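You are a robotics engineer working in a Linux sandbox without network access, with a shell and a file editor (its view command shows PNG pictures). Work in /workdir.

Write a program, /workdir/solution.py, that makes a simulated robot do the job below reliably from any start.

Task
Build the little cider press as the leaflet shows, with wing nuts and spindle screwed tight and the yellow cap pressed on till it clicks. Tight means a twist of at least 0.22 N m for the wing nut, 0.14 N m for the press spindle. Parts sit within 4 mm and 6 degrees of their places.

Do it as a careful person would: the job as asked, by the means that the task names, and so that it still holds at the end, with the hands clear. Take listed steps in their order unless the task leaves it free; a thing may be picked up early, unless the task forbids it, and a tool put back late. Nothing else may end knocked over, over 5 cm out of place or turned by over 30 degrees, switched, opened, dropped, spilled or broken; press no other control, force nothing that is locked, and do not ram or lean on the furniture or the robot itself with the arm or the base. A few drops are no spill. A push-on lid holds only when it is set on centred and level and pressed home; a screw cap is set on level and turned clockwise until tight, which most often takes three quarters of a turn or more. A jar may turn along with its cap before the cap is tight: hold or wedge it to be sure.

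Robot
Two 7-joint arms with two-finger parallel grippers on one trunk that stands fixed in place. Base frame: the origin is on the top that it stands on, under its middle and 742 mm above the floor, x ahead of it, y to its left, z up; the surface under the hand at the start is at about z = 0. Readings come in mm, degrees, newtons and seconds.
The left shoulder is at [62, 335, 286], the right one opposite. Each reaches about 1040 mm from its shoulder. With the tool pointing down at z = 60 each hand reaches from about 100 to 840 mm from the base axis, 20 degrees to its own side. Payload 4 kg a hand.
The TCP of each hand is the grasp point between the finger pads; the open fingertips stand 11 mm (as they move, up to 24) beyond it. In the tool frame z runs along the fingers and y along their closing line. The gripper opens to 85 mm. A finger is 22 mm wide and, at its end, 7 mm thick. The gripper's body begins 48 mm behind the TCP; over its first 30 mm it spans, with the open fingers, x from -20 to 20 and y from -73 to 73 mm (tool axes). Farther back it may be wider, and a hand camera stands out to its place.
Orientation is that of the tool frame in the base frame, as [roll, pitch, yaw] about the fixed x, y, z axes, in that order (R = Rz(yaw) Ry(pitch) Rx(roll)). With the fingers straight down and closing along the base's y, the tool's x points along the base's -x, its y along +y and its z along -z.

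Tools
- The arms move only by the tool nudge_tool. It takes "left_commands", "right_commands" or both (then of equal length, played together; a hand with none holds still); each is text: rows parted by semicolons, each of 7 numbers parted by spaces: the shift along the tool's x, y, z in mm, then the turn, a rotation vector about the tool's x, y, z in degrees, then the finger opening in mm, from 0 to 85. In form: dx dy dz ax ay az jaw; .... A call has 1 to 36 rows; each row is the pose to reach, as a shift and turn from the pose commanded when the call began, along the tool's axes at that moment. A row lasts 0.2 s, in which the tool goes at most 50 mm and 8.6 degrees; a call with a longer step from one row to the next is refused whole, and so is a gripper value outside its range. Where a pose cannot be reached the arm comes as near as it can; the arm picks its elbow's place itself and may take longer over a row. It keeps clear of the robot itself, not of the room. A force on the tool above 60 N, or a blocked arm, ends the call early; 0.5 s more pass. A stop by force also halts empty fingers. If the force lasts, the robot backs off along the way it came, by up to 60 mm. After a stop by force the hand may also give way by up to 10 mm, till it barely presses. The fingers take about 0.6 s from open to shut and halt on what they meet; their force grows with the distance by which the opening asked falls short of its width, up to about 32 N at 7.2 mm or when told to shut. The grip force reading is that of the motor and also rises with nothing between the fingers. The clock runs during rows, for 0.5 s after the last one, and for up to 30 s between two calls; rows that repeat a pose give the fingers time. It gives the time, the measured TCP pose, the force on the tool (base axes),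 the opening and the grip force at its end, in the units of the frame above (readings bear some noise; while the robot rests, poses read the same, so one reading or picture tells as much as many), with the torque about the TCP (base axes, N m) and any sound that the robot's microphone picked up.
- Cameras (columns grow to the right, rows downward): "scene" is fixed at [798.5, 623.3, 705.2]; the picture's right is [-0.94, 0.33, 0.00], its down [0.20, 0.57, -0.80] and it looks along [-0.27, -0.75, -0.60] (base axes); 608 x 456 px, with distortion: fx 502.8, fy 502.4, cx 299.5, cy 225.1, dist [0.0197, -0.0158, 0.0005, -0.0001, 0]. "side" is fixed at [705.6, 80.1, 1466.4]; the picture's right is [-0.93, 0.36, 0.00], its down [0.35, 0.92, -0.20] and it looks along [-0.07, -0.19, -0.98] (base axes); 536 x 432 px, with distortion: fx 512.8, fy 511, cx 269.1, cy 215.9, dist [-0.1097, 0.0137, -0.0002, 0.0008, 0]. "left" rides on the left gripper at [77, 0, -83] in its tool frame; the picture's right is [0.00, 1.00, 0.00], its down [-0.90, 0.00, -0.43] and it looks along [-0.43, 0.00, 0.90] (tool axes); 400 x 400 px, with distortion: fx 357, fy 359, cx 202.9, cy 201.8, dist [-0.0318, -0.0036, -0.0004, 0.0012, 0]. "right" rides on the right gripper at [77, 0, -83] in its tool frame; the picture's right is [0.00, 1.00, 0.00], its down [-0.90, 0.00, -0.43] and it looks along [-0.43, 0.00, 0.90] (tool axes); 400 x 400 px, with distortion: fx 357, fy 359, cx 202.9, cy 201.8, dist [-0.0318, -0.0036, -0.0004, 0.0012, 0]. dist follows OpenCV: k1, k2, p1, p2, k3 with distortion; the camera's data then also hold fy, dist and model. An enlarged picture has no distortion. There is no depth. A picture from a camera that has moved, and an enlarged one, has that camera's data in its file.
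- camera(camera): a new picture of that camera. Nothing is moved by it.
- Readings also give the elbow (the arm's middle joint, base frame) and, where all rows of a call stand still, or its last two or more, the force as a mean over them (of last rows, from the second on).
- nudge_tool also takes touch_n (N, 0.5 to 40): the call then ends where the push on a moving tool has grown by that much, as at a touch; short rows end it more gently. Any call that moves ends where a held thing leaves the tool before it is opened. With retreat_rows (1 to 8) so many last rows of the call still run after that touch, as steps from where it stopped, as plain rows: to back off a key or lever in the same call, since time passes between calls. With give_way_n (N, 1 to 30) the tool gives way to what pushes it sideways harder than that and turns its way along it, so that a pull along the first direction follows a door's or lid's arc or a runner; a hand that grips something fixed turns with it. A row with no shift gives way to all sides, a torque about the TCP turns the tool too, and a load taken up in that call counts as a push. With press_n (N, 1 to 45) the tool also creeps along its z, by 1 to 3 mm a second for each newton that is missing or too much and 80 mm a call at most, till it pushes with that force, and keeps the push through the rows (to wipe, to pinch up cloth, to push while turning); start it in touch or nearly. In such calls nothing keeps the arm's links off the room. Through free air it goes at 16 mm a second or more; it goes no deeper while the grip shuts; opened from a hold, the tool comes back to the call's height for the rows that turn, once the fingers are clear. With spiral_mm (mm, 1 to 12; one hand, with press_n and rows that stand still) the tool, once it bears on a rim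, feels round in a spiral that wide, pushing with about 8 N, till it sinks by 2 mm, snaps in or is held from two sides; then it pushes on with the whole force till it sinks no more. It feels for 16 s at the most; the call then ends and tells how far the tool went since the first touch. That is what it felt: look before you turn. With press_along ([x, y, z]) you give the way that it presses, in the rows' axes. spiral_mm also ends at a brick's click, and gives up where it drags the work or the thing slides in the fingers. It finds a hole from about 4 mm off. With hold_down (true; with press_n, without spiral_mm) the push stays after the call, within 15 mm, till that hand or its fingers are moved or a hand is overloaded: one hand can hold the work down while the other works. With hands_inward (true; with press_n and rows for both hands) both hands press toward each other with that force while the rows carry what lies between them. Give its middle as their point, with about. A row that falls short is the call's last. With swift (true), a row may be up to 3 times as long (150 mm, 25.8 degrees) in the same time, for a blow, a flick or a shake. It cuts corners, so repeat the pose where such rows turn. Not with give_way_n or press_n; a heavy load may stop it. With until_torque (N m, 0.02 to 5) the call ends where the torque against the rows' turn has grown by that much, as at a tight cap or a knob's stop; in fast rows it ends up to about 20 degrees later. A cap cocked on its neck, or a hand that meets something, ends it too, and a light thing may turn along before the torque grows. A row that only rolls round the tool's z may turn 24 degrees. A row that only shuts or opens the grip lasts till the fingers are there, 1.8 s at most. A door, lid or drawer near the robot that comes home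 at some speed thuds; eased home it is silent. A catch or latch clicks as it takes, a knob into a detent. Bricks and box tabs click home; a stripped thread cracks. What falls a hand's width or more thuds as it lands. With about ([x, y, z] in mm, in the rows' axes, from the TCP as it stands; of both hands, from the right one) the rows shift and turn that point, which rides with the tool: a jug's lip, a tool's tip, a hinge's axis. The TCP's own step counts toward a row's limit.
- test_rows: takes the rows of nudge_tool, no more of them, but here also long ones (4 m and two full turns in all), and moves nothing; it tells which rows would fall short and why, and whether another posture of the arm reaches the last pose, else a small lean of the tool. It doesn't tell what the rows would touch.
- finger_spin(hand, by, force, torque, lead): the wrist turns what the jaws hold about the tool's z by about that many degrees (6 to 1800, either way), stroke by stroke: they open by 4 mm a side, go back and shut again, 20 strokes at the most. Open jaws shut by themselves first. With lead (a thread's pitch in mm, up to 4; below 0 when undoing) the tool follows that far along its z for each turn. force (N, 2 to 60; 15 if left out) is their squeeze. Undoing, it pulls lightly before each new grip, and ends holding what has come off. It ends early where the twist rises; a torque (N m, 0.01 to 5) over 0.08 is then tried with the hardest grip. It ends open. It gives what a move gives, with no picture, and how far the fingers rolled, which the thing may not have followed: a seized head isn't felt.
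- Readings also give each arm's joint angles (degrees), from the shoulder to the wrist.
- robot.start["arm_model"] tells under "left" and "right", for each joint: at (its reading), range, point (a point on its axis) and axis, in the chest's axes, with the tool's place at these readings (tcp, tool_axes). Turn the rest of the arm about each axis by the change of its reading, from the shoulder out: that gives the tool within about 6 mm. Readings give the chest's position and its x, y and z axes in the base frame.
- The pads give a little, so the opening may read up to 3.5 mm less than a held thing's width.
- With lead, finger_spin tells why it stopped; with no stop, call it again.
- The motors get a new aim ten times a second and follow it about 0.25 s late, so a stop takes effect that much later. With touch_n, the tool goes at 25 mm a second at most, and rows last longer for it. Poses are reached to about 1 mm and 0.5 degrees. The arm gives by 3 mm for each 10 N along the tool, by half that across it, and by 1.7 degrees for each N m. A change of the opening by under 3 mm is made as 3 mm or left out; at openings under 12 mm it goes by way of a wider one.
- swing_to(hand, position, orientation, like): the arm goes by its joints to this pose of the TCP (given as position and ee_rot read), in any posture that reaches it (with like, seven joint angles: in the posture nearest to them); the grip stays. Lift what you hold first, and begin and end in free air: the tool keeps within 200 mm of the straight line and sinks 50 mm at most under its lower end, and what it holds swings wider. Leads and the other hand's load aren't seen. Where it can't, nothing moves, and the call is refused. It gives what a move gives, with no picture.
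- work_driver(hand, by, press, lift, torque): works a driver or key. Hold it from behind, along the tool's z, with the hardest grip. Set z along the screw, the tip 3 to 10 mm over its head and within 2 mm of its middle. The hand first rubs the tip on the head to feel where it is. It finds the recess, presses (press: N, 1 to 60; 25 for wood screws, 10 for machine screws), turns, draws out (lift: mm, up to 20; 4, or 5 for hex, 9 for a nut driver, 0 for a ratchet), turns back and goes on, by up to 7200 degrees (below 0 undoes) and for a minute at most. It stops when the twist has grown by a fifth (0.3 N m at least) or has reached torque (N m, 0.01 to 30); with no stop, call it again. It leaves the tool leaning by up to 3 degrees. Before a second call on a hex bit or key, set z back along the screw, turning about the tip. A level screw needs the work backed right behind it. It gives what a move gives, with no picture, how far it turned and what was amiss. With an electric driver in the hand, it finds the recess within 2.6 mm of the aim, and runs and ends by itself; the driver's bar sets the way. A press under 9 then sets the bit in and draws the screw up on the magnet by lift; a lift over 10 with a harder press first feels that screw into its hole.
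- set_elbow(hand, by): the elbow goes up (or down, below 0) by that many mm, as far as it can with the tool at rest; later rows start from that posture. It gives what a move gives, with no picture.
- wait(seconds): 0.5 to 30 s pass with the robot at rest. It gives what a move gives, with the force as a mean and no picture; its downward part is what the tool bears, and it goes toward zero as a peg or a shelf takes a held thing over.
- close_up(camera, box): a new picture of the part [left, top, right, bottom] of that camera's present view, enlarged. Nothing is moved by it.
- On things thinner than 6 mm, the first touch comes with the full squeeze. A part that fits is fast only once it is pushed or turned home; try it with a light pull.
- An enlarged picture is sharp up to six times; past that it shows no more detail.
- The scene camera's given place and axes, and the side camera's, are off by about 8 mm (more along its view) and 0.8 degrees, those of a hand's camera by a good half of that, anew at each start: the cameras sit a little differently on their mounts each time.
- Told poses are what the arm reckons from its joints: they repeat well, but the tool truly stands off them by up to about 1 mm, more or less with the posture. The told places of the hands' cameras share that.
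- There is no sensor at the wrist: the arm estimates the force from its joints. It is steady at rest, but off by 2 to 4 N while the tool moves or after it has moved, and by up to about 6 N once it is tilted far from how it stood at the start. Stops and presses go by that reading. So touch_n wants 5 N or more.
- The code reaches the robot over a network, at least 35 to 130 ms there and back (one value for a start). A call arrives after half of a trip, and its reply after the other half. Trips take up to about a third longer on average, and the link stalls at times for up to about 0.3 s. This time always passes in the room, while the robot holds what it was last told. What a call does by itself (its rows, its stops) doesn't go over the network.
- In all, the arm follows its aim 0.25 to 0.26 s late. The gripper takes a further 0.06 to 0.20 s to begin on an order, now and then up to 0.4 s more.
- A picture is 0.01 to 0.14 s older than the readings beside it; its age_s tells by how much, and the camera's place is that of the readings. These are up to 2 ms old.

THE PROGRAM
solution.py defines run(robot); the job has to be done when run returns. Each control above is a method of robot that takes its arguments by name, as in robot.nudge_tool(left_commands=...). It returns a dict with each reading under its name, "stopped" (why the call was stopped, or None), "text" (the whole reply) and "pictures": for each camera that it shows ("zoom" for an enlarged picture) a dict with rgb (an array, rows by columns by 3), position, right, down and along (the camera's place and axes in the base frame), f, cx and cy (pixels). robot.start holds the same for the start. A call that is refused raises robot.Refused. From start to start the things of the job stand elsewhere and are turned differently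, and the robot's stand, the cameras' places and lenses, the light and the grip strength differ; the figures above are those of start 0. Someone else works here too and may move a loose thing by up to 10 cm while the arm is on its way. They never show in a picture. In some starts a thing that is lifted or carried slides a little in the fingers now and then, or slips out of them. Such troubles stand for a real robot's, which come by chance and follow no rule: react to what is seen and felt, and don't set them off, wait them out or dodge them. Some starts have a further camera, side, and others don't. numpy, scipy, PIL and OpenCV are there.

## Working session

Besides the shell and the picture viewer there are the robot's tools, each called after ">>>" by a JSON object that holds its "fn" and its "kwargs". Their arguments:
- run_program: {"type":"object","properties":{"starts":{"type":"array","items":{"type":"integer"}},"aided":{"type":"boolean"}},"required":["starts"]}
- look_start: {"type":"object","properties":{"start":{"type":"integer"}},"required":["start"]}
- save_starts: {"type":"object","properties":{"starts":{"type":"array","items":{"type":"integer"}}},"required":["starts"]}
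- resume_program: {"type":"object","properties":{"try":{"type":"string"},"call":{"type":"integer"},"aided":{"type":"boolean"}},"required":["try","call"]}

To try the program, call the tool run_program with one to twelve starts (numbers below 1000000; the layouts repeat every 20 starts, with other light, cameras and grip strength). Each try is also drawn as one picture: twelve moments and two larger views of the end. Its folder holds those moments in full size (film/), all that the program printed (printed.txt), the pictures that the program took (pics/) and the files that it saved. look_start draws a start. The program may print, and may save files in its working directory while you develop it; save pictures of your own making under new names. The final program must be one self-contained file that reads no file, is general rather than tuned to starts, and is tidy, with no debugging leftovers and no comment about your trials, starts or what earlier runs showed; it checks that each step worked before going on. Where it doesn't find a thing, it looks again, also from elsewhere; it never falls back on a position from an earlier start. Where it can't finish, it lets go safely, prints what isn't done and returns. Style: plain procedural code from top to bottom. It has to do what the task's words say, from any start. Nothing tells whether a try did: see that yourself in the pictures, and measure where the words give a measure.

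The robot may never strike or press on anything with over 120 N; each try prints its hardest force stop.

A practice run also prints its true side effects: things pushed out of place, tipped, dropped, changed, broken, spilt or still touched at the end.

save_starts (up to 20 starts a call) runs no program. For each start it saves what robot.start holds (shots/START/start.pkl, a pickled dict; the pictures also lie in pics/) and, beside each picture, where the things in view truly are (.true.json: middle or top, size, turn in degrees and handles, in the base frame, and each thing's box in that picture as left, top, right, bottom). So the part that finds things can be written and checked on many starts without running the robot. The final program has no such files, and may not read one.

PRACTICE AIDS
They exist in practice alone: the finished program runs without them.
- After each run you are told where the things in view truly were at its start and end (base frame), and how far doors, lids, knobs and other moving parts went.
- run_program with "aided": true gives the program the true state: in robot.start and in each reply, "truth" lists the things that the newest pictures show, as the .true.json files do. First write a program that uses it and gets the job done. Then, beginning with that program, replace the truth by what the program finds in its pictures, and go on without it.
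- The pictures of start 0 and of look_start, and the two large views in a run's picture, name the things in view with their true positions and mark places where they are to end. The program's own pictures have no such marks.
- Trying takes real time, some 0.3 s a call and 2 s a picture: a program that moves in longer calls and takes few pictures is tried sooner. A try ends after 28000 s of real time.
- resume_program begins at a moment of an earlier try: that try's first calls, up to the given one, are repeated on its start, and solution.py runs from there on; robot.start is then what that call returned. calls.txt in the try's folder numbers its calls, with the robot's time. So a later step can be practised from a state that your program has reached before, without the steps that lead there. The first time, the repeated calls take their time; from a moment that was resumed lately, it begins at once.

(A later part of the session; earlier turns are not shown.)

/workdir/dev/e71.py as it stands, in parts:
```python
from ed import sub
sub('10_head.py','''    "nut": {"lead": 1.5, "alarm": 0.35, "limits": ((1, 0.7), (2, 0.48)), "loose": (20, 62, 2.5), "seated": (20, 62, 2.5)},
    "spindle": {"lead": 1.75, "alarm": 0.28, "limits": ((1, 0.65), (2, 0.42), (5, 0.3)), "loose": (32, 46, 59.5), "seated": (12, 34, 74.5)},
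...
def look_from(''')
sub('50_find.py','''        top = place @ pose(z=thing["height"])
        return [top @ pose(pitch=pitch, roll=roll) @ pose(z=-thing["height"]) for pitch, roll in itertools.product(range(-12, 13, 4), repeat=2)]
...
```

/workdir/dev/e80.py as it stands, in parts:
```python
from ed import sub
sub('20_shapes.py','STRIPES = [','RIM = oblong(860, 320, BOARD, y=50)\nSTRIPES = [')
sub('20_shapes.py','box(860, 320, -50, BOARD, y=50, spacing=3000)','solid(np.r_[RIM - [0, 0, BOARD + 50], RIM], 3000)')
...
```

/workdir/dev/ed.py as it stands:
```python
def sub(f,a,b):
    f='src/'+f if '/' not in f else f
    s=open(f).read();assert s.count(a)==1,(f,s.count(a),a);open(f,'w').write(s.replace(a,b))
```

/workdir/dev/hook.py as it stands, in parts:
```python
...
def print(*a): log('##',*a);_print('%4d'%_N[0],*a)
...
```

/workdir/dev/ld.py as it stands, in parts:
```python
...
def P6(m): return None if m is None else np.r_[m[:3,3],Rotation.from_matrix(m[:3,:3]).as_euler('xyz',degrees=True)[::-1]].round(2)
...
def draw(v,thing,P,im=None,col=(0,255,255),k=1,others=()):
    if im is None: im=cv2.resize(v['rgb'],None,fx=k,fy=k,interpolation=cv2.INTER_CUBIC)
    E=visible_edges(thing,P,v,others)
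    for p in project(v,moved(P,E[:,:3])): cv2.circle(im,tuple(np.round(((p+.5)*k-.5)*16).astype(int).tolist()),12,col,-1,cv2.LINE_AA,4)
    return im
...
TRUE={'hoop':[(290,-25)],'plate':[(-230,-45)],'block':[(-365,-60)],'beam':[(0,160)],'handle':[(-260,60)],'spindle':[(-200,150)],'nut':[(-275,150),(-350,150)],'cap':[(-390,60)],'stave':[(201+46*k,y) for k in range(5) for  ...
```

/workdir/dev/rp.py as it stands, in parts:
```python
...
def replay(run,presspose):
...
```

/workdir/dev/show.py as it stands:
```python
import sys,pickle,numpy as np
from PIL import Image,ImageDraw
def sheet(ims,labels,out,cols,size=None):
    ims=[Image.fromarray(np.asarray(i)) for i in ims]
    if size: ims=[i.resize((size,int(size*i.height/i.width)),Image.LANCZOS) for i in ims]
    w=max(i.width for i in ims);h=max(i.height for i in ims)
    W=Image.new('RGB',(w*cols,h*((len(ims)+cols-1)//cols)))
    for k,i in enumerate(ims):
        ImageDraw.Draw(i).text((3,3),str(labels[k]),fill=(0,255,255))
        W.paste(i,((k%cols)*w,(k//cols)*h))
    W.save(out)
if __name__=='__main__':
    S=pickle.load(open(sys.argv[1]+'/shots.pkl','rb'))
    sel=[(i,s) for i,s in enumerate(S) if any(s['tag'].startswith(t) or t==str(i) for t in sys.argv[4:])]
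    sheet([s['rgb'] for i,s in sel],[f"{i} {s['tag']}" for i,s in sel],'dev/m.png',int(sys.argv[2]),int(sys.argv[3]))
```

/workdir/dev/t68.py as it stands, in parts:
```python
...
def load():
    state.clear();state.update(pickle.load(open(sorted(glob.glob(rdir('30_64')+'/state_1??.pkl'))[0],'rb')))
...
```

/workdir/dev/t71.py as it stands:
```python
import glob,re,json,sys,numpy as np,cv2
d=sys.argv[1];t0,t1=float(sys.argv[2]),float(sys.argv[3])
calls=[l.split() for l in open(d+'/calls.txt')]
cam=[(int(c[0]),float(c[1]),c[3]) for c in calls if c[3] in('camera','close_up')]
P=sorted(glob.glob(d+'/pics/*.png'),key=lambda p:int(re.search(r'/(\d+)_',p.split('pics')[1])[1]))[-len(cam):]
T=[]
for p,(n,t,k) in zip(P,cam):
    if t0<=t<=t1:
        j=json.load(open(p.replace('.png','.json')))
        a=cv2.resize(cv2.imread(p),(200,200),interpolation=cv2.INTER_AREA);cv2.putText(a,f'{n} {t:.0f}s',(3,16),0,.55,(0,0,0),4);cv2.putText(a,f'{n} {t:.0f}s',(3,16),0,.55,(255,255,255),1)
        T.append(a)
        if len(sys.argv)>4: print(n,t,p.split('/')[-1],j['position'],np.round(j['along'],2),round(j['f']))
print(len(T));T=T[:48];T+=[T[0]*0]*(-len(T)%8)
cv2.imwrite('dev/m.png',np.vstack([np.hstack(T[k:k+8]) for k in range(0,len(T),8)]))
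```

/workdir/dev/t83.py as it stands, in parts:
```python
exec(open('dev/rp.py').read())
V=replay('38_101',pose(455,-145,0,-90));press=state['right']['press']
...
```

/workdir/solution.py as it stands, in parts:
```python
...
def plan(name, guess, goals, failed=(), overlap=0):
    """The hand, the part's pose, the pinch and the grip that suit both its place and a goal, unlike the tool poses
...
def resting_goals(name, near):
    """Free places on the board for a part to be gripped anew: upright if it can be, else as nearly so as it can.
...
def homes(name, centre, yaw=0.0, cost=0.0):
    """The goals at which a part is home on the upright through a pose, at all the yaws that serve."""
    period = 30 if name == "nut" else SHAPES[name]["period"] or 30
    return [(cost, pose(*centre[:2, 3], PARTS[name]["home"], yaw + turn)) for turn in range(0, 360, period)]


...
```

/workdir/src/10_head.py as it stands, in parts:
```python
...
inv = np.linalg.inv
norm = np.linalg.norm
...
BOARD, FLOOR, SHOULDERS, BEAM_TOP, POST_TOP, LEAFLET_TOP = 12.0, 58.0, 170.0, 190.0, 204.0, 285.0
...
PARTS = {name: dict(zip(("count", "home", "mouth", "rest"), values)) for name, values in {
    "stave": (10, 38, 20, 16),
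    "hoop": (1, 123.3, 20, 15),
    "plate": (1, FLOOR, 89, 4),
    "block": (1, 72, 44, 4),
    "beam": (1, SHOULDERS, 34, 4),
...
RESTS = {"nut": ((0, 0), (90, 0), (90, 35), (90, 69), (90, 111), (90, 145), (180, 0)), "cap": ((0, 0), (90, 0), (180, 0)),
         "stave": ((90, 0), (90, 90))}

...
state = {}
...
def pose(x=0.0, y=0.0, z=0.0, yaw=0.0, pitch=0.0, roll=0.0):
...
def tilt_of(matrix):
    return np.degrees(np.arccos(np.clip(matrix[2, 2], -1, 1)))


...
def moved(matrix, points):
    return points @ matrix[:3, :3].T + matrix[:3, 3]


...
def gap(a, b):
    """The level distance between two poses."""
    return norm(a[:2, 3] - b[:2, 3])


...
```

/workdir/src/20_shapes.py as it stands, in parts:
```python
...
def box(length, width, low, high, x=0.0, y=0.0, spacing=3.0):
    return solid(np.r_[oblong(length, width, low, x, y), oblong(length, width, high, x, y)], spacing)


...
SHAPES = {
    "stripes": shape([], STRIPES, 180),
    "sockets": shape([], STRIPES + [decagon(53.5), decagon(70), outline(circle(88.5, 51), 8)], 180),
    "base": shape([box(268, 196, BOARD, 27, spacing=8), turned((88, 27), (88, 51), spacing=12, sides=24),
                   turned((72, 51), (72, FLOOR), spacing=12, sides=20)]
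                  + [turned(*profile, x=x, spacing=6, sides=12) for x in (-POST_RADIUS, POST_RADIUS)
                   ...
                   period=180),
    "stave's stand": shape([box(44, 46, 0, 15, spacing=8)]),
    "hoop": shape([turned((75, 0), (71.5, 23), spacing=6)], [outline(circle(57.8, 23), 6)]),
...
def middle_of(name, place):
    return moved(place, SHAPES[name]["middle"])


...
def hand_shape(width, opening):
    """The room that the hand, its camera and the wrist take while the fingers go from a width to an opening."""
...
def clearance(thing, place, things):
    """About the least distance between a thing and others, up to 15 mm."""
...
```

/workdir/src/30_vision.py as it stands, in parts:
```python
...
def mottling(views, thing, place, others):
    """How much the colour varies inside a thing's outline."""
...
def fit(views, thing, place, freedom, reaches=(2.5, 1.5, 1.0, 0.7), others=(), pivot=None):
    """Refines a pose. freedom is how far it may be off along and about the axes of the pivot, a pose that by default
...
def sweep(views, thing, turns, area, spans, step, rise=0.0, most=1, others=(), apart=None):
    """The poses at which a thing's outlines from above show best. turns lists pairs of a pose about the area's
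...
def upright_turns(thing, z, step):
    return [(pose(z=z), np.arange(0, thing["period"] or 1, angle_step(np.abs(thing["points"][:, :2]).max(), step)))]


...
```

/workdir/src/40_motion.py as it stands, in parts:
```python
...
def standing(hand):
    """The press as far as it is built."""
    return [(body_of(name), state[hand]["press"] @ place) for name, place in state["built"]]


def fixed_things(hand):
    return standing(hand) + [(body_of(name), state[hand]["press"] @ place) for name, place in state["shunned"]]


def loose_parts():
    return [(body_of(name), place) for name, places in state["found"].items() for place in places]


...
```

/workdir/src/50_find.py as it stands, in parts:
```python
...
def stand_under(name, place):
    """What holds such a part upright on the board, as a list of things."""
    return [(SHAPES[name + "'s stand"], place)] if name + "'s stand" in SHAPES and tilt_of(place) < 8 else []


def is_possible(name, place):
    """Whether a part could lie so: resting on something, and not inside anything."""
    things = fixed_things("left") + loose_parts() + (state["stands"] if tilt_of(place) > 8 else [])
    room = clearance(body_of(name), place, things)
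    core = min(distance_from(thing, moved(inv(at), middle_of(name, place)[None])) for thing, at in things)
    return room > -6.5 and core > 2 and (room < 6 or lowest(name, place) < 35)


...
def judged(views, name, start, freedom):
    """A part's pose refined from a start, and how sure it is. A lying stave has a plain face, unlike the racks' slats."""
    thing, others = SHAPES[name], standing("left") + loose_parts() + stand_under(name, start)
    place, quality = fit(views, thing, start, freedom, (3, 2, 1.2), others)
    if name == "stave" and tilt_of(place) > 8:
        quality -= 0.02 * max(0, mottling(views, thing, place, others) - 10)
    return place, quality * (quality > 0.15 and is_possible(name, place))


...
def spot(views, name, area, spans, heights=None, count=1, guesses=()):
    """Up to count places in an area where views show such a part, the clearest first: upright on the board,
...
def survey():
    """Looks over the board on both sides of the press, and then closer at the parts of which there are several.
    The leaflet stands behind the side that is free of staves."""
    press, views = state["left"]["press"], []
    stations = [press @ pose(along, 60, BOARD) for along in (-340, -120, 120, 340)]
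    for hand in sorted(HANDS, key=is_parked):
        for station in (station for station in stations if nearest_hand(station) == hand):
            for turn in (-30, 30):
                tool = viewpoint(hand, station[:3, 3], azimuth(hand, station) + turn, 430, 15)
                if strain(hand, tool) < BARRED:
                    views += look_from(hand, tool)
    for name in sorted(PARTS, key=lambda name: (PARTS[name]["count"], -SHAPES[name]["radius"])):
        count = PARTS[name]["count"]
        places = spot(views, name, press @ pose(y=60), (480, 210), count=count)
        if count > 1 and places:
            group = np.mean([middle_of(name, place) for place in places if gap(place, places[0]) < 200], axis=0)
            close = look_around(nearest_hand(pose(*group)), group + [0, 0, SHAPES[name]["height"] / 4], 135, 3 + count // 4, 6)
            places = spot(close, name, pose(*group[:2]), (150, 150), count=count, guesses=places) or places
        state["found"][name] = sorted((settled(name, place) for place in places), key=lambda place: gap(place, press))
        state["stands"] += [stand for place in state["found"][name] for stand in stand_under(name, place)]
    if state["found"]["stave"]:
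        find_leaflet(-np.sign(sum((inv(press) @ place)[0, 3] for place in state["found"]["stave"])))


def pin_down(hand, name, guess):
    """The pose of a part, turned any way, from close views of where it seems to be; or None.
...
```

View /workdir/runs/041_start117/film.png

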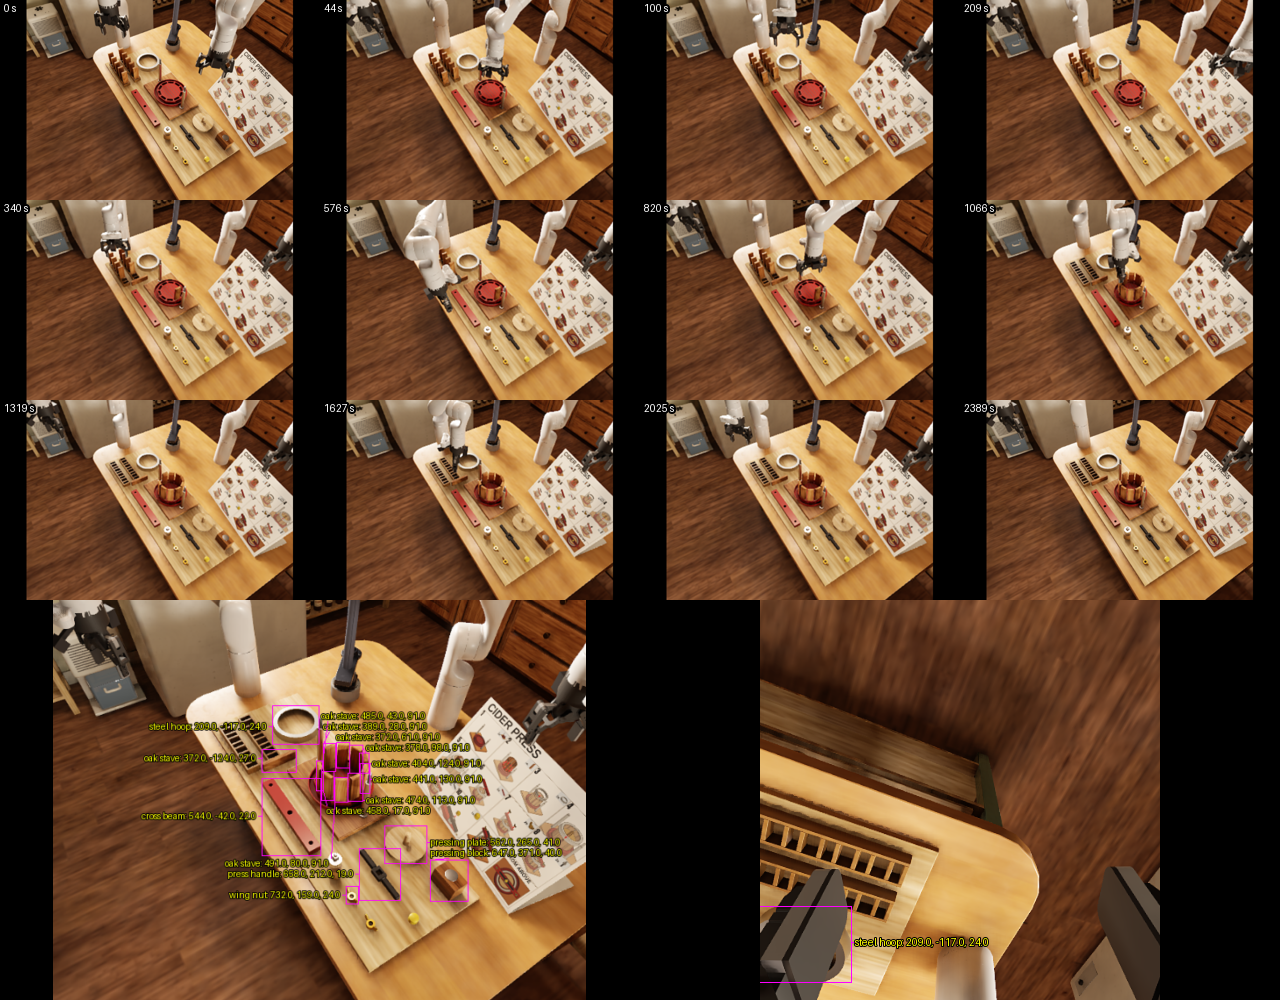

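View /workdir/runs/041_start119/film.png

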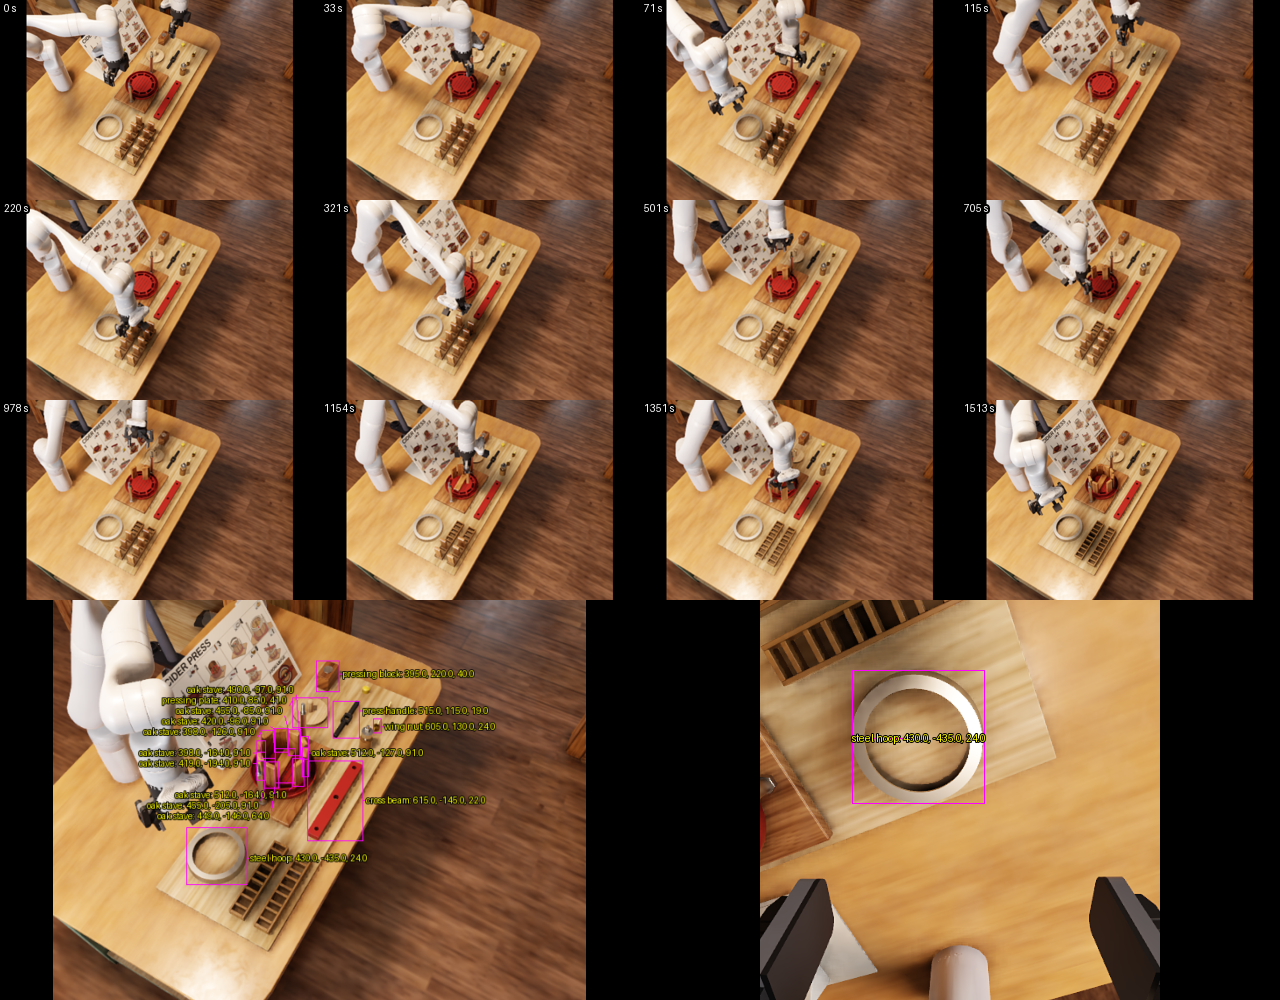

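```bash
cd /workdir && timeout 100 python3 dev/t71.py runs/041_start117 300 530 && cp dev/m.png dev/m1.png && timeout 100 python3 dev/t71.py runs/041_start119 825 1150 && cp dev/m.png dev/m2.png; sed -n '/^def hidden_cells/,/^# ---.*what is known/p' solution.py
```

```text
32
45
def hidden_cells(grid, eye, things):
    coarse = grid[1::3, 1::3]
    behind = hidden(coarse.reshape(-1, 3), eye, things).reshape(coarse.shape[:2])
    return cv2.resize(behind.astype(np.uint8), grid.shape[1::-1], interpolation=cv2.INTER_NEAREST_EXACT) > 0


def level_field(views, grid, others):
    """How clearly the views show an edge at each point of a level grid, for 12 directions; up to about 200."""
    total, count = np.zeros(grid.shape[:2] + (2,), np.float32), np.full(grid.shape[:2], 0.4, np.float32)
    for view in views:
        pixels, eye = project(view, grid), view["pose"][:3, 3]
        shown = in_picture(view, pixels) & (norm(grid[..., :2] - eye[:2], axis=2) < view["slant"] * (eye[2] - grid[..., 2]))
        if shown.any():
            cell = norm(grid[0, 1] - grid[0, 0]) * view["f"] / norm(grid[shown].mean(axis=0) - eye)
            shown &= ~hidden_cells(grid, eye, view["fingers"])
            image = cv2.GaussianBlur(view["image"], (0, 0), 0.4 * cell) if cell > 1.5 else view["image"]
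            total += edge_field(sample(image, pixels), 0.7) * (shown & ~hidden_cells(grid, eye, others))[..., None]
            count += shown
    return np.moveaxis(total @ circle(-200, 0, sides=12)[:, :2].T.astype(np.float32), 2, 0) / count


def sweep(views, thing, turns, area, spans, step, rise=0.0, most=1, others=(), apart=None):
    """The poses at which a thing's outlines from above show best. turns lists pairs of a pose about the area's
    origin and yaws to add to it; each is tried within the spans along the area's x and y, and up to rise higher."""
    layer = step * (2 if rise else 1)
    outlines = [top_edges(thing, base) for base, _ in turns]
    points = np.vstack([group for groups in outlines for group in groups])
    margin, low = int(norm(points[:, :2], axis=1).max() / step) + 2, points[:, 2].min()
    levels, rows, columns = int(rise / layer) + 1, 2 * int(spans[1] / step) + 1, 2 * int(spans[0] / step) + 1
    xs, ys = (step * (np.arange(cells + 2 * margin) - cells // 2 - margin) for cells in (columns, rows))
    needed = np.unique(np.unique(np.round((points[:, 2] - low) / layer)).astype(int)[:, None] + np.arange(levels))
    volume = np.zeros((needed[-1] + 1, 12, len(ys), len(xs)), np.int16)
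    for k in needed:
        volume[k] = level_field(views, moved(area, np.dstack(np.broadcast_arrays(xs[None], ys[:, None], low + k * layer))), others)
    best, choice, tried = np.full((levels, rows, columns), -999, np.float32), np.zeros((levels, rows, columns), int), []
    for (base, yaws), groups in zip(turns, outlines):
        for yaw in yaws if all(map(len, groups)) else ():
            means = []
            for group in groups:
                cells = np.c_[moved(pose(yaw=yaw), group[:, :3])[:, :2] / step + margin, (group[:, 2] - low) / layer,
                              (group[:, 3] + yaw) / 15]
                total = np.zeros(best.shape, np.int16)
                for column, row, k, direction in np.round(cells).astype(int).tolist():
                    total += volume[k:k + levels, direction % 12, row:row + rows, column:column + columns]
                means.append(total / np.float32(len(group) + 2))
            score = 3 * np.minimum(*means) + means[0] + means[1]
            choice[score > best] = len(tried)
            np.maximum(best, score, out=best)
            tried.append(pose(yaw=yaw) @ base)
    found, spacing = [], min(apart or max(9, thing["radius"] / 4), spans[0] / 3)
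    for _ in range(most if tried else 0):
        level, row, column = np.unravel_index(best.argmax(), best.shape)
        found.append(area @ pose(xs[column + margin], ys[row + margin], level * layer) @ tried[choice[level, row, column]])
        cv2.circle(best[level], (int(column), int(row)), int(spacing / step), -999, -1)
    return found


def angle_step(reach, step):
    return np.clip(np.degrees(1.5 * step / reach), 1, 15)


def upright_turns(thing, z, step):
    return [(pose(z=z), np.arange(0, thing["period"] or 1, angle_step(np.abs(thing["points"][:, :2]).max(), step)))]


def resting_turns(name, heights):
    """The ways in which a part can rest on something flat at these heights."""
    thing, step = SHAPES[name], 3 if name == "stave" else 6
    bases = [pose(pitch=tilt) @ pose(yaw=spin) for tilt, spin in RESTS[name]]
    return [(raised(base, z - lowest(name, base)), np.arange(0, 360 if abs(base[2, 2]) < 0.5 else thing["period"] or 1, step))
            for base in bases for z in heights]


def any_turns(name, z, step):
    """All the ways in which a part may be turned, with its lowest point at height z."""
    thing, turns = SHAPES[name], []
    on_end = pose(pitch=90 * (name in ("beam", "handle"))) @ pose(*-thing["middle"])
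    girth = np.abs(moved(on_end, thing["points"])[:, :2]).max()
    spins = np.linspace(0, thing["period"], 2 * int(thing["period"] / angle_step(girth, step) / 3) or 1, endpoint=False)
    pitch = 90 / round(90 / max(2.5, angle_step(thing["radius"], step)))
    for tilt in np.arange(0, 90.1 if name in REVERSIBLE else 180.1, pitch):
        yaws = np.linspace(0, 360, int(360 * np.sin(np.radians(tilt)) / pitch) + 1, endpoint=False)
        for spin in spins:
            base = pose(pitch=tilt) @ pose(yaw=spin) @ on_end
            turns.append((raised(base, z - lowest(name, base)), yaws))
    return turns


# ---------------------------------------------------------------- what is known
```

View /workdir/dev/m1.png

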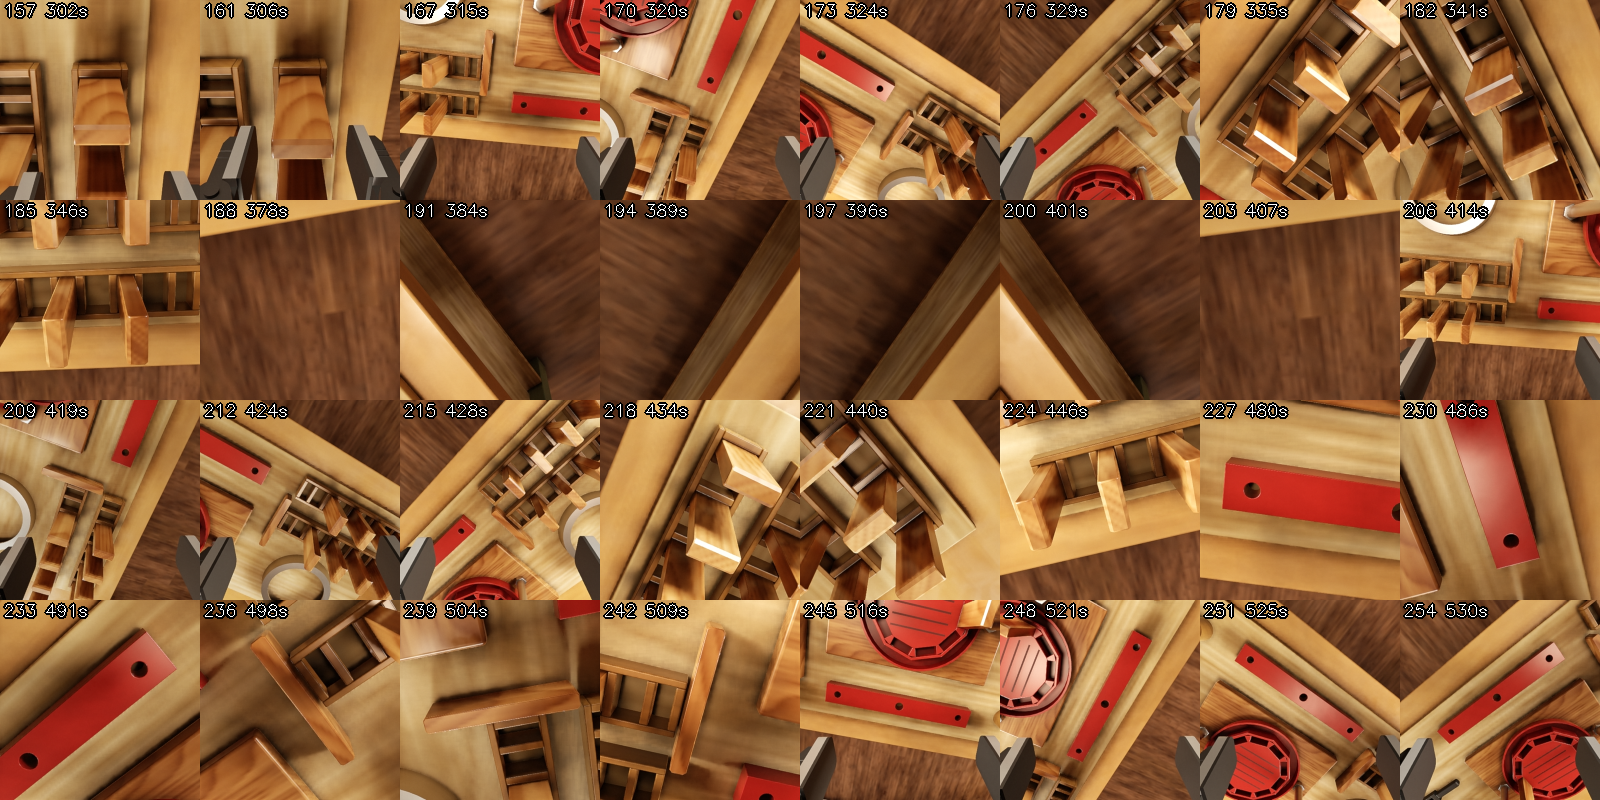

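View /workdir/dev/m2.png

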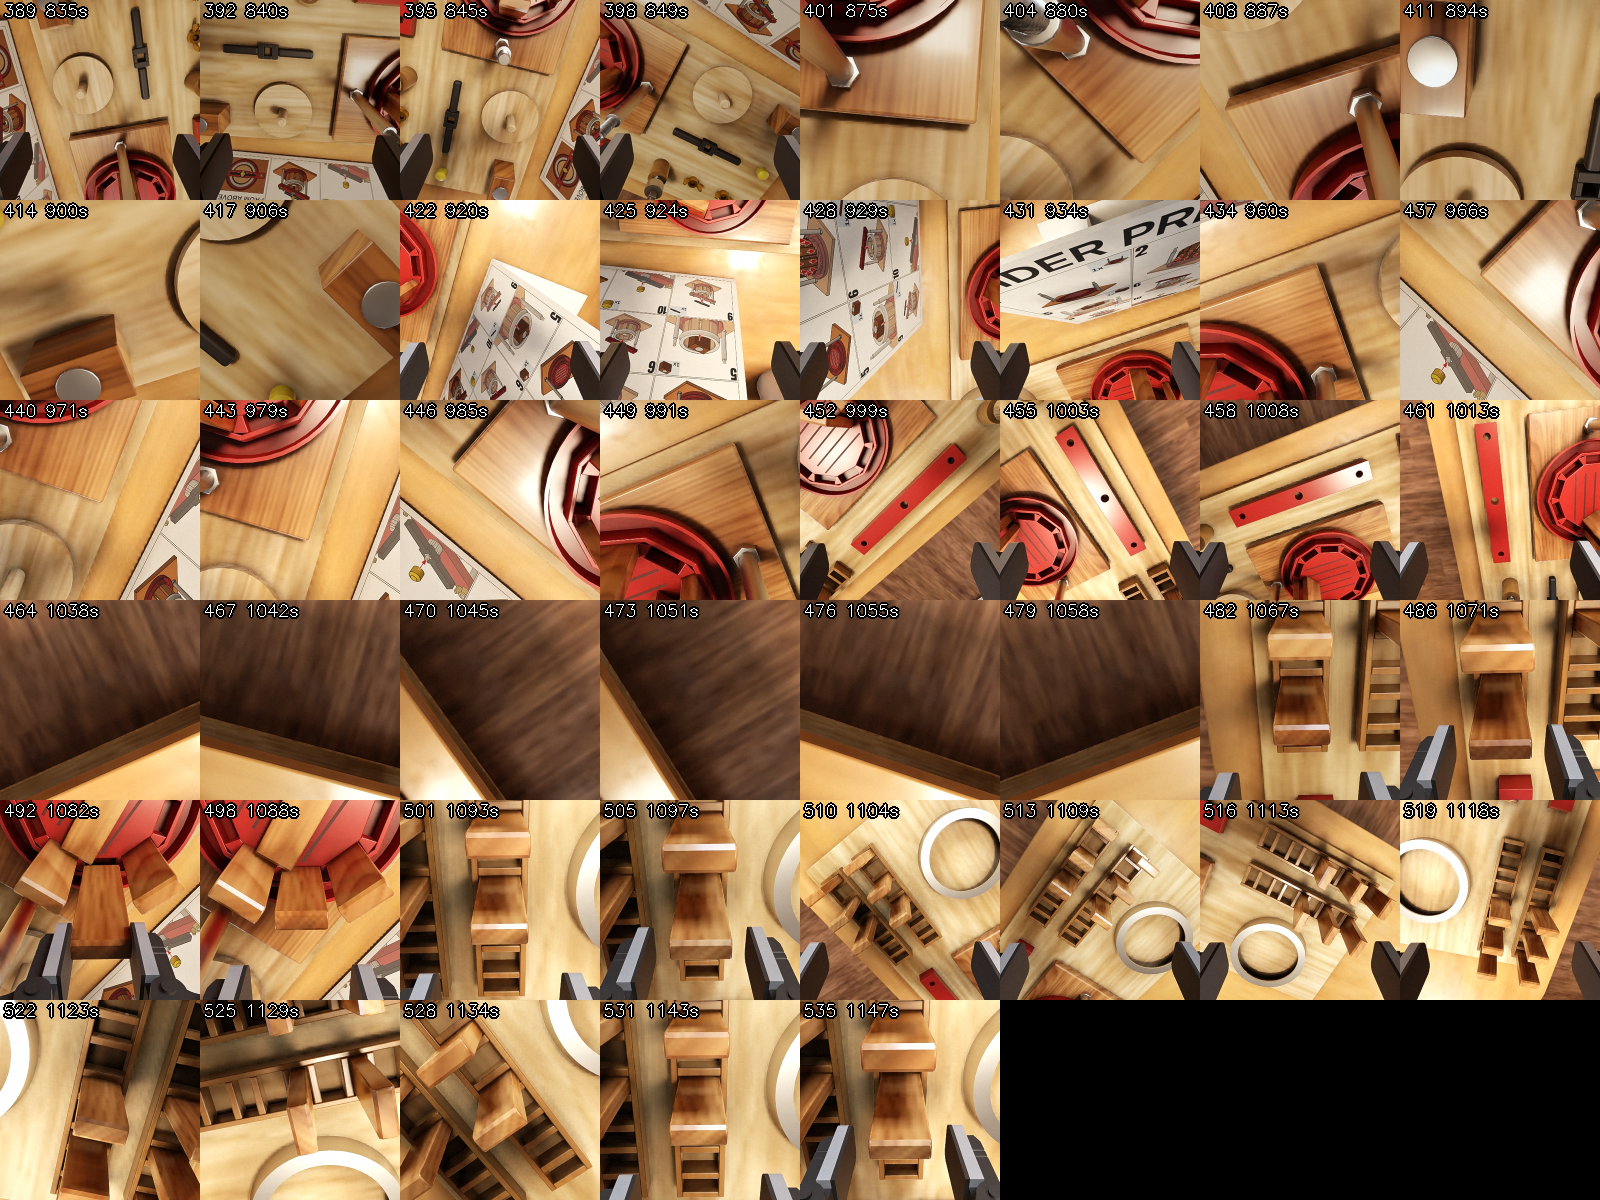

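```bash
cd /workdir && timeout 100 python3 dev/t71.py runs/041_start119 470 822 v | awk '{print $1,$2,$4,$5,$6,$NF}' | tr '\n' ';' ; cp dev/m.png dev/m2.png; cat > dev/t90.py <<'E'
exec(open('dev/rp.py').read())
V=replay('41_117',pose(431,71,0,-135));press=state['right']['press']
for n,ps in TRUE.items():
    for p in ps:
        pl=press@pose(*p,BOARD,90*(n=='stave'))
        if n!='stave' or p[0]>250 or p==(247,172): state['found'][n].append(pl)
        state['stands']+=stand_under(n,pl)
state['built']+=[('stave',pose(yaw=y)@pose(60,0,38,90)) for y in (180,216)]
W={k:V(k,'right') for k in (167,170,173,176,206,209,212,215,236,239,242)}
pickle.dump((dict(state),W),open('dev/s117.pkl','wb'))
T=SHAPES['stave'];g=press@pose(179.6,96.2,26.7,90)@pose(pitch=90)@pose(z=-52.5)
vs=[W[k] for k in (236,239,242)];p,q=fit(vs,T,g,(3,3,3,6,6,6),(3,2,1.2),standing('left')+loose_parts())
print(middle_of('stave',inv(press)@p),P6(p),q,mottling(vs,T,p,[]),is_possible('stave',p))
E
timeout 200 python3 dev/t90.py
```

```text
254 473.5 [469.5, -150.1, 272.8] 488;260 481.2 [468.1, -149.7, 290.5] 593;263 486.5 [557.1, -466.8, 266.5] 638;267 490.4 [557.0, -467.5, 212.3] 489;275 503.4 [467.1, -160.4, 413.1] 959;278 507.4 [428.3, -153.8, 335.9] 710;281 513.2 [466.7, -62.2, 336.1] 710;284 518.9 [367.6, -65.8, 335.9] 710;287 521.8 [320.6, -37.4, 383.5] 394;290 526.3 [449.1, 13.5, 383.4] 394;293 531.0 [532.0, -106.9, 383.2] 394;296 535.5 [436.9, -207.6, 382.8] 393;299 567.4 [410.7, -267.2, 265.6] 660;302 571.9 [455.1, -274.0, 264.3] 657;305 577.1 [427.6, -251.6, 264.8] 660;308 586.3 [348.3, 74.8, 264.1] 657;311 592.0 [469.3, 107.2, 264.2] 660;314 597.7 [448.3, -16.7, 265.2] 660;317 631.8 [436.4, -214.4, 290.5] 657;320 637.5 [498.2, -104.2, 291.2] 660;323 643.2 [372.6, -94.4, 290.7] 657;326 650.3 [373.9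, -194.8, 339.2] 862;330 657.2 [455.5, -270.6, 283.6] 657;333 661.7 [411.7, -263.8, 284.7] 657;336 670.6 [439.3, -257.1, 383.1] 394;339 675.1 [545.0, -167.8, 383.1] 393;342 679.8 [476.7, -38.5, 383.6] 394;345 684.3 [344.0, -75.1, 383.3] 393;348 691.2 [372.3, -198.9, 350.5] 862;352 698.2 [452.8, -274.4, 295.0] 660;356 705.5 [406.1, -351.3, 284.2] 657;359 738.4 [404.7, -350.8, 263.4] 657;363 745.6 [452.2, -274.5, 274.1] 660;366 751.5 [403.9, -250.6, 343.8] 862;369 761.9 [333.5, 64.9, 253.4] 657;372 768.0 [484.7, 132.0, 233.1] 657;375 774.1 [435.9, -24.8, 253.5] 657;378 808.2 [453.9, -228.4, 280.5] 660;381 814.0 [521.1, -122.1, 281.3] 660;384 819.7 [396.3, -106.5, 280.8] 660;40     40;left True [ 432.26   69.21    0.   -135.11    0.      0.  ]
right True [ 430.13   69.6     0.   -135.06    0.      0.  ]
[179.36  95.53  26.61] [ 334.03  -87.1    26.58 -132.32   89.44  -86.56] 0.606124707590022 16.810339 False
```

View /workdir/dev/m2.png

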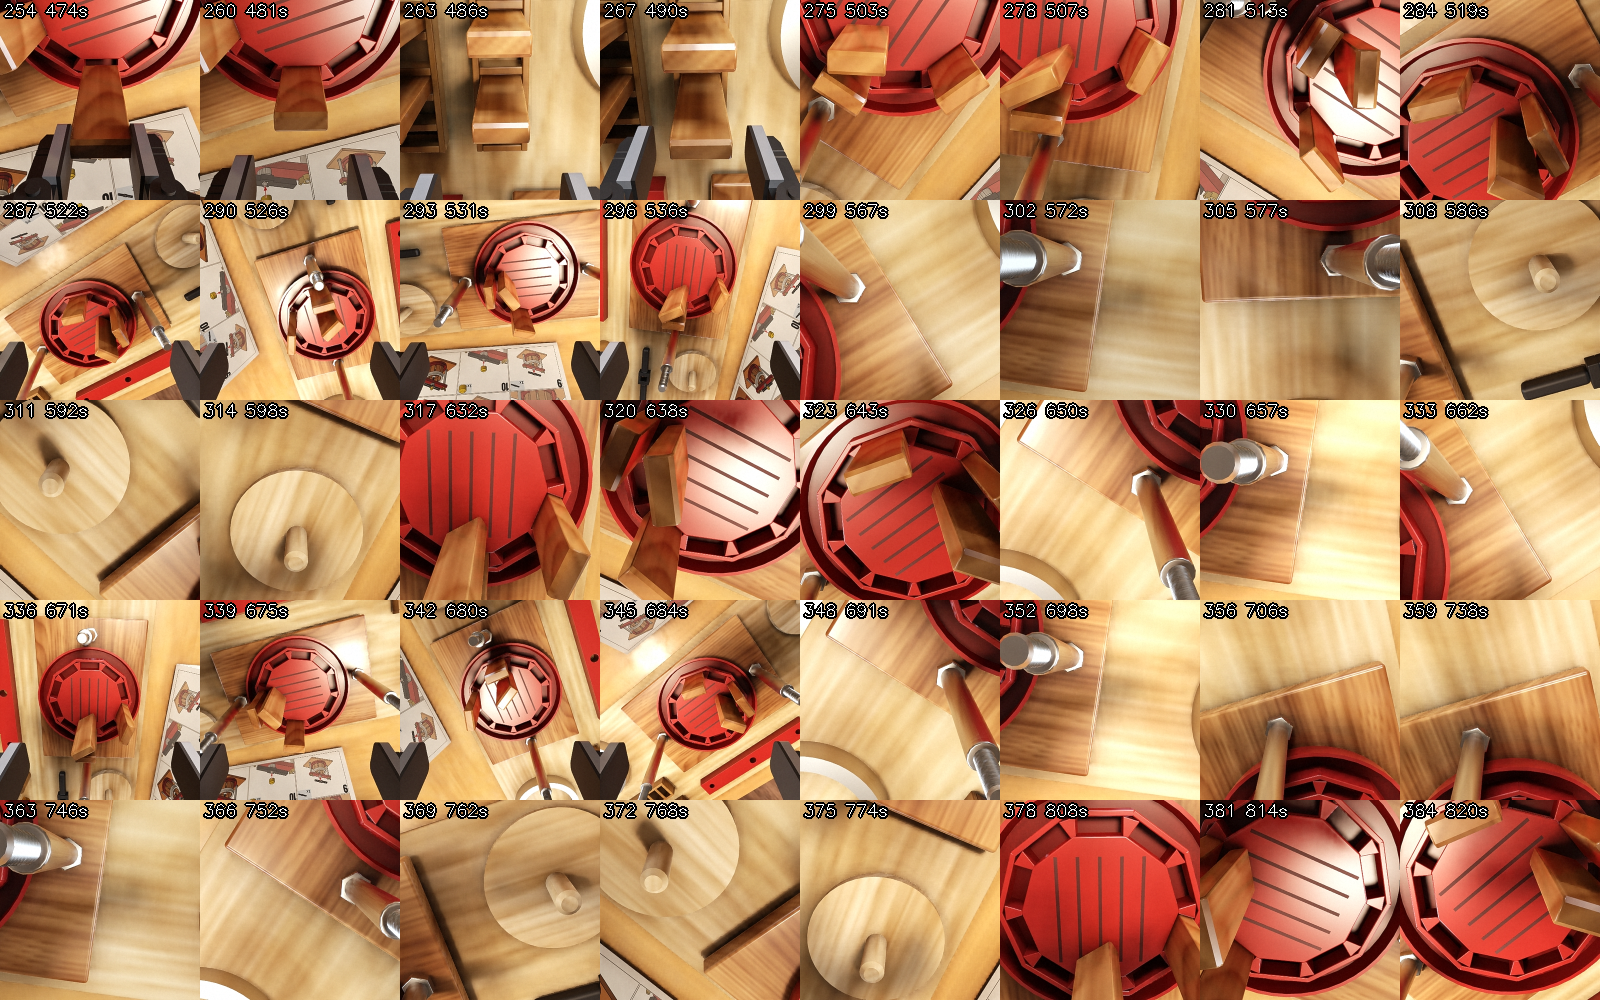

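```bash
cd /workdir; cat > dev/e81.py <<'E'
from ed import sub
sub('20_shapes.py','box(44, 46, 0, 15, spacing=8)','box(44, 30, 0, 15, spacing=8)')
sub('50_find.py','''        state["stands"] += [stand for place in state["found"][name] for stand in stand_under(name, place)]
''','''        for place, other in itertools.combinations_with_replacement(state["found"][name], 2):
            state["stands"] += stand_under(name, pose(*(other - place)[:3, 3] / 2) @ place) * int(gap(place, other) < 55)
''')
sub('50_find.py','''standing("left") + loose_parts() + stand_under(name, start)
''','''standing("left") + loose_parts() + (stand_under(name, start) or state["stands"])
''')
sub('10_head.py','"stave": ((90, 0), (90, 90))','"stave": ((0, 0), (90, 0), (90, 90))')
E
PYTHONPATH=dev python3 dev/e81.py
cat > dev/common.py <<'E'
def furnish(press,keep=lambda p:False):
    state['stands']=[];state['found']={k:[] for k in PARTS}
    for n,ps in TRUE.items():
        L=[press@pose(*p,BOARD,90*(n=='stave')) for p in ps]
        state['found'][n]=[pl for p,pl in zip(ps,L) if n!='stave' or keep(p)]
        for a,b in itertools.combinations_with_replacement(L,2): state['stands']+=stand_under(n,pose(*(b-a)[:3,3]/2)@a)*int(gap(a,b)<55)
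def centre(vs):
    A=np.zeros((3,3));b=np.zeros(3)
    for v in vs:
        r=v['pose'][:3,:3]@np.r_[(200-v['centre'])/v['f'],1];r/=norm(r);N=np.eye(3)-np.outer(r,r);A+=N;b+=N@v['pose'][:3,3]
    return np.linalg.solve(A,b)
_c=clearest;Q=[]
def clearest(*a):
    r=_c(*a);Q.append(r);return r
def tell(tag,t):
    print(tag,[(round(float(q),2),middle_of('stave',inv(press)@p).round().tolist(),round(tilt_of(p)),round(float(p[2,0]),1)) for p,q in Q[-1]],round(time.time()-t),'s',flush=True)
def goals_of(ys): return [g for r,y in enumerate(ys) for g in homes('stave',pose(yaw=y)@pose(60,yaw=90),y+90,4*r)]
E
cat > dev/t91.py <<'E'
exec(open('dev/ld.py').read());exec(open('dev/common.py').read())
S,W=pickle.load(open('dev/s117.pkl','rb'));state.update(S);press=state['right']['press'];furnish(press,lambda p:p[0]>250 or p==(247,172))
for ns in ((167,170,173,176),(206,209,212,215)):
    t=time.time();vs=[W[k] for k in ns];G=spot(vs,'stave',pose(*centre(vs)[:2]),(140,140),[0,BOARD,27],2);tell(ns[0],t)
look_around=lambda*a:[W[k] for k in (236,239,242)]
g=min(G,key=lambda g:norm(middle_of('stave',inv(press)@g)-[179,95,27]));t=time.time();P=pin_down('right','stave',g);tell('pin',t)
pickle.dump(P,open('dev/p117.pkl','wb'));goals=goals_of((252,144,288,108,324,0,72,36))
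for tag,gs in (('home',goals),('rest',resting_goals('stave',P))):
    w=plan('stave',P,gs)
    print(tag,None if w is None else (w[0],P6(inv(press)@w[1]@w[3]),w[2]['width'],w[2]['opening'],'stands',clearance(hand_shape(w[2]['width'],w[2]['opening']),w[1]@w[3],state['stands'])))
E
cat > dev/t92.py <<'E'
exec(open('dev/rp.py').read());exec(open('dev/common.py').read())
V=replay('41_119',pose(455,-145,0,-90));press=state['left']['press'];furnish(press)
state['built']+=[('stave',pose(yaw=y)@pose(60,0,38,90)) for y in (180,252)]
W={k:V(k,'left') for k in (278,281,284,287,290,293,296,317,320,323,336,339,342,345)};pickle.dump((dict(state),W),open('dev/s119.pkl','wb'))
tops={round(moved(place,part["corners"])[:,2].max()) for thing,place in standing('left') for part in thing["solids"]};print(tops)
for ns in ((287,290,293,296),(336,339,342,345)):
    t=time.time();G=spot([W[k] for k in ns],'stave',press,(135,100),[t for t in tops if t>30],2);tell(ns[0],t)
E
(timeout 250 python3 dev/t91.py > /tmp/a.txt 2>&1 & timeout 250 python3 dev/t92.py > /tmp/b.txt 2>&1; wait); cat /tmp/a.txt /tmp/b.txt; sed -n '/^def top_edges/,/^# ---/p' solution.py
```

```text
167 [(0.66, [179.0, 96.0, 26.0], 91, -1.0), (0.54, [247.0, 104.0, 64.0], 0, 0.0)] 21 s
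206 [(0.57, [179.0, 96.0, 26.0], 90, -1.0), (0.45, [75.0, 161.0, 35.0], 78, -0.2)] 18 s
pin [(0.47, [179.0, 95.0, 27.0], 90, -1.0)] 3 s
home ('right', array([179.96, 154.91,  39.33,  88.66,  49.94, 179.17]), 12, 21, 'stands', np.float64(-2.6090197502031103))
rest ('right', array([179.96, 154.91,  39.33,  88.66,  49.94, 179.17]), 12, 21, 'stands', np.float64(-2.6090197502031103))
right True [ 453.15 -144.08    0.    -90.24    0.      0.  ]
left True [ 453.53 -145.76    0.    -90.19    0.      0.  ]
{170, 204, 143, 51, 58, 27}
287 [(0.28, [125.0, -24.0, 69.0], 84, 0.0), (0.17, [117.0, 65.0, 55.0], 88, -0.2)] 35 s
336 [(0.18, [13.0, -0.0, 61.0], 90, 0.4), (-0.0, [-50.0, -52.0, 226.0], 17, 0.2)] 36 s
def top_edges(thing, place):
    """Two sets of the edge points that show from above, running across each other, with their directions' angles."""
    edges, up = thing["edges"], place[2, :3]
    first, second = edges[:, 6:9] @ up, edges[:, 9:] @ up
    shown = np.where(is_sharp(edges), np.maximum(first, second) > 0.5, (first > 0) != (second > 0))
    edges = edges[shown & (np.abs(edges[:, 3:6] @ up) < (0.8 if thing["solids"] else 0.9))]
    edges = edges[~hidden(edges[:, :3] + 0.5 * up, 1e5 * up, [(thing, np.eye(4))])]
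    along = edges[:, 3:6] @ place[:2, :3].T
    angles = np.arctan2(along[:, 1], along[:, 0])
    lengthwise = np.cos(2 * angles - np.angle(np.exp(2j * angles).sum())) > 0
    rows = np.c_[moved(place, edges[:, :3]), np.degrees(angles)]
    groups = rows[lengthwise], rows[~lengthwise]
    return [group[np.linspace(0, len(group) - 1, min(len(group), 32)).astype(int)] for group in groups]


# ---------------------------------------------------------------- pictures
```

```bash
cd /workdir && cat > dev/t93.py <<'E'
exec(open('dev/ld.py').read());exec(open('dev/common.py').read())
S,W=pickle.load(open('dev/s119.pkl','rb'));state.update(S);press=state['left']['press'];T=SHAPES['stave'];O=standing('left')+loose_parts();ims=[]
for ns in ((287,290,293,296),(336,339,342,345)):
    vs=[W[k] for k in ns];t=time.time()
    st=sweep(vs,T,upright_turns(T,58,2.5),press,(135,100),2.5,0,30,O,6.5)
    R=[(fit(vs,T,s,(3,3,3,6,6,6),(3,2,1.2),O),k) for k,s in enumerate(st)];R.sort(key=lambda r:-r[0][1])
    for (p,q),k in R[:4]: print(ns[0],k,round(q,2),P6(inv(press)@p),is_possible('stave',p),clearance(T,p,fixed_things('left')))
    ims+=[draw(v,T,R[0][0][0],others=O,k=1) for v in vs]
vs=[W[k] for k in (278,281,284)];p,q=fit(vs,T,R[0][0][0],(3,3,3,6,6,6),(3,2,1.2),O);print(P6(inv(press)@p),q)
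ims+=[draw(v,T,p,others=O) for v in vs]
sheet(ims,range(11),'dev/m.png',4)
E
timeout 200 python3 dev/t93.py
```

```text
287 4 0.3 [-34.46  -1.86  60.02 120.88   0.77   0.19] True 1.8188071939295298
287 24 0.21 [-32.48   1.42  59.26 119.44   0.63   1.12] True 1.0479658709408355
287 6 0.19 [-55.23   1.02  60.21  83.    -0.4    0.14] False -5.886018977288309
287 21 0.16 [-82.96  -1.05  59.1  163.98   0.39   0.61] True 1.1233762321771223
336 7 0.35 [-32.31   3.19  55.54 122.49   0.29   0.03] True -2.5324065209905555
336 6 0.31 [-38.94   4.04  60.53 118.06  -0.57   0.25] True 2.2812286386606058
336 16 0.19 [-40.65  -0.04  59.12 100.39   0.45  -0.99] True 0.9506880816272343
336 29 0.18 [-50.02   1.18  58.73 102.89  -0.81  -0.23] True -4.051845852722872
[-32.2    3.4   58.26 122.74   0.47  -0.06] 0.26273258044102754
```

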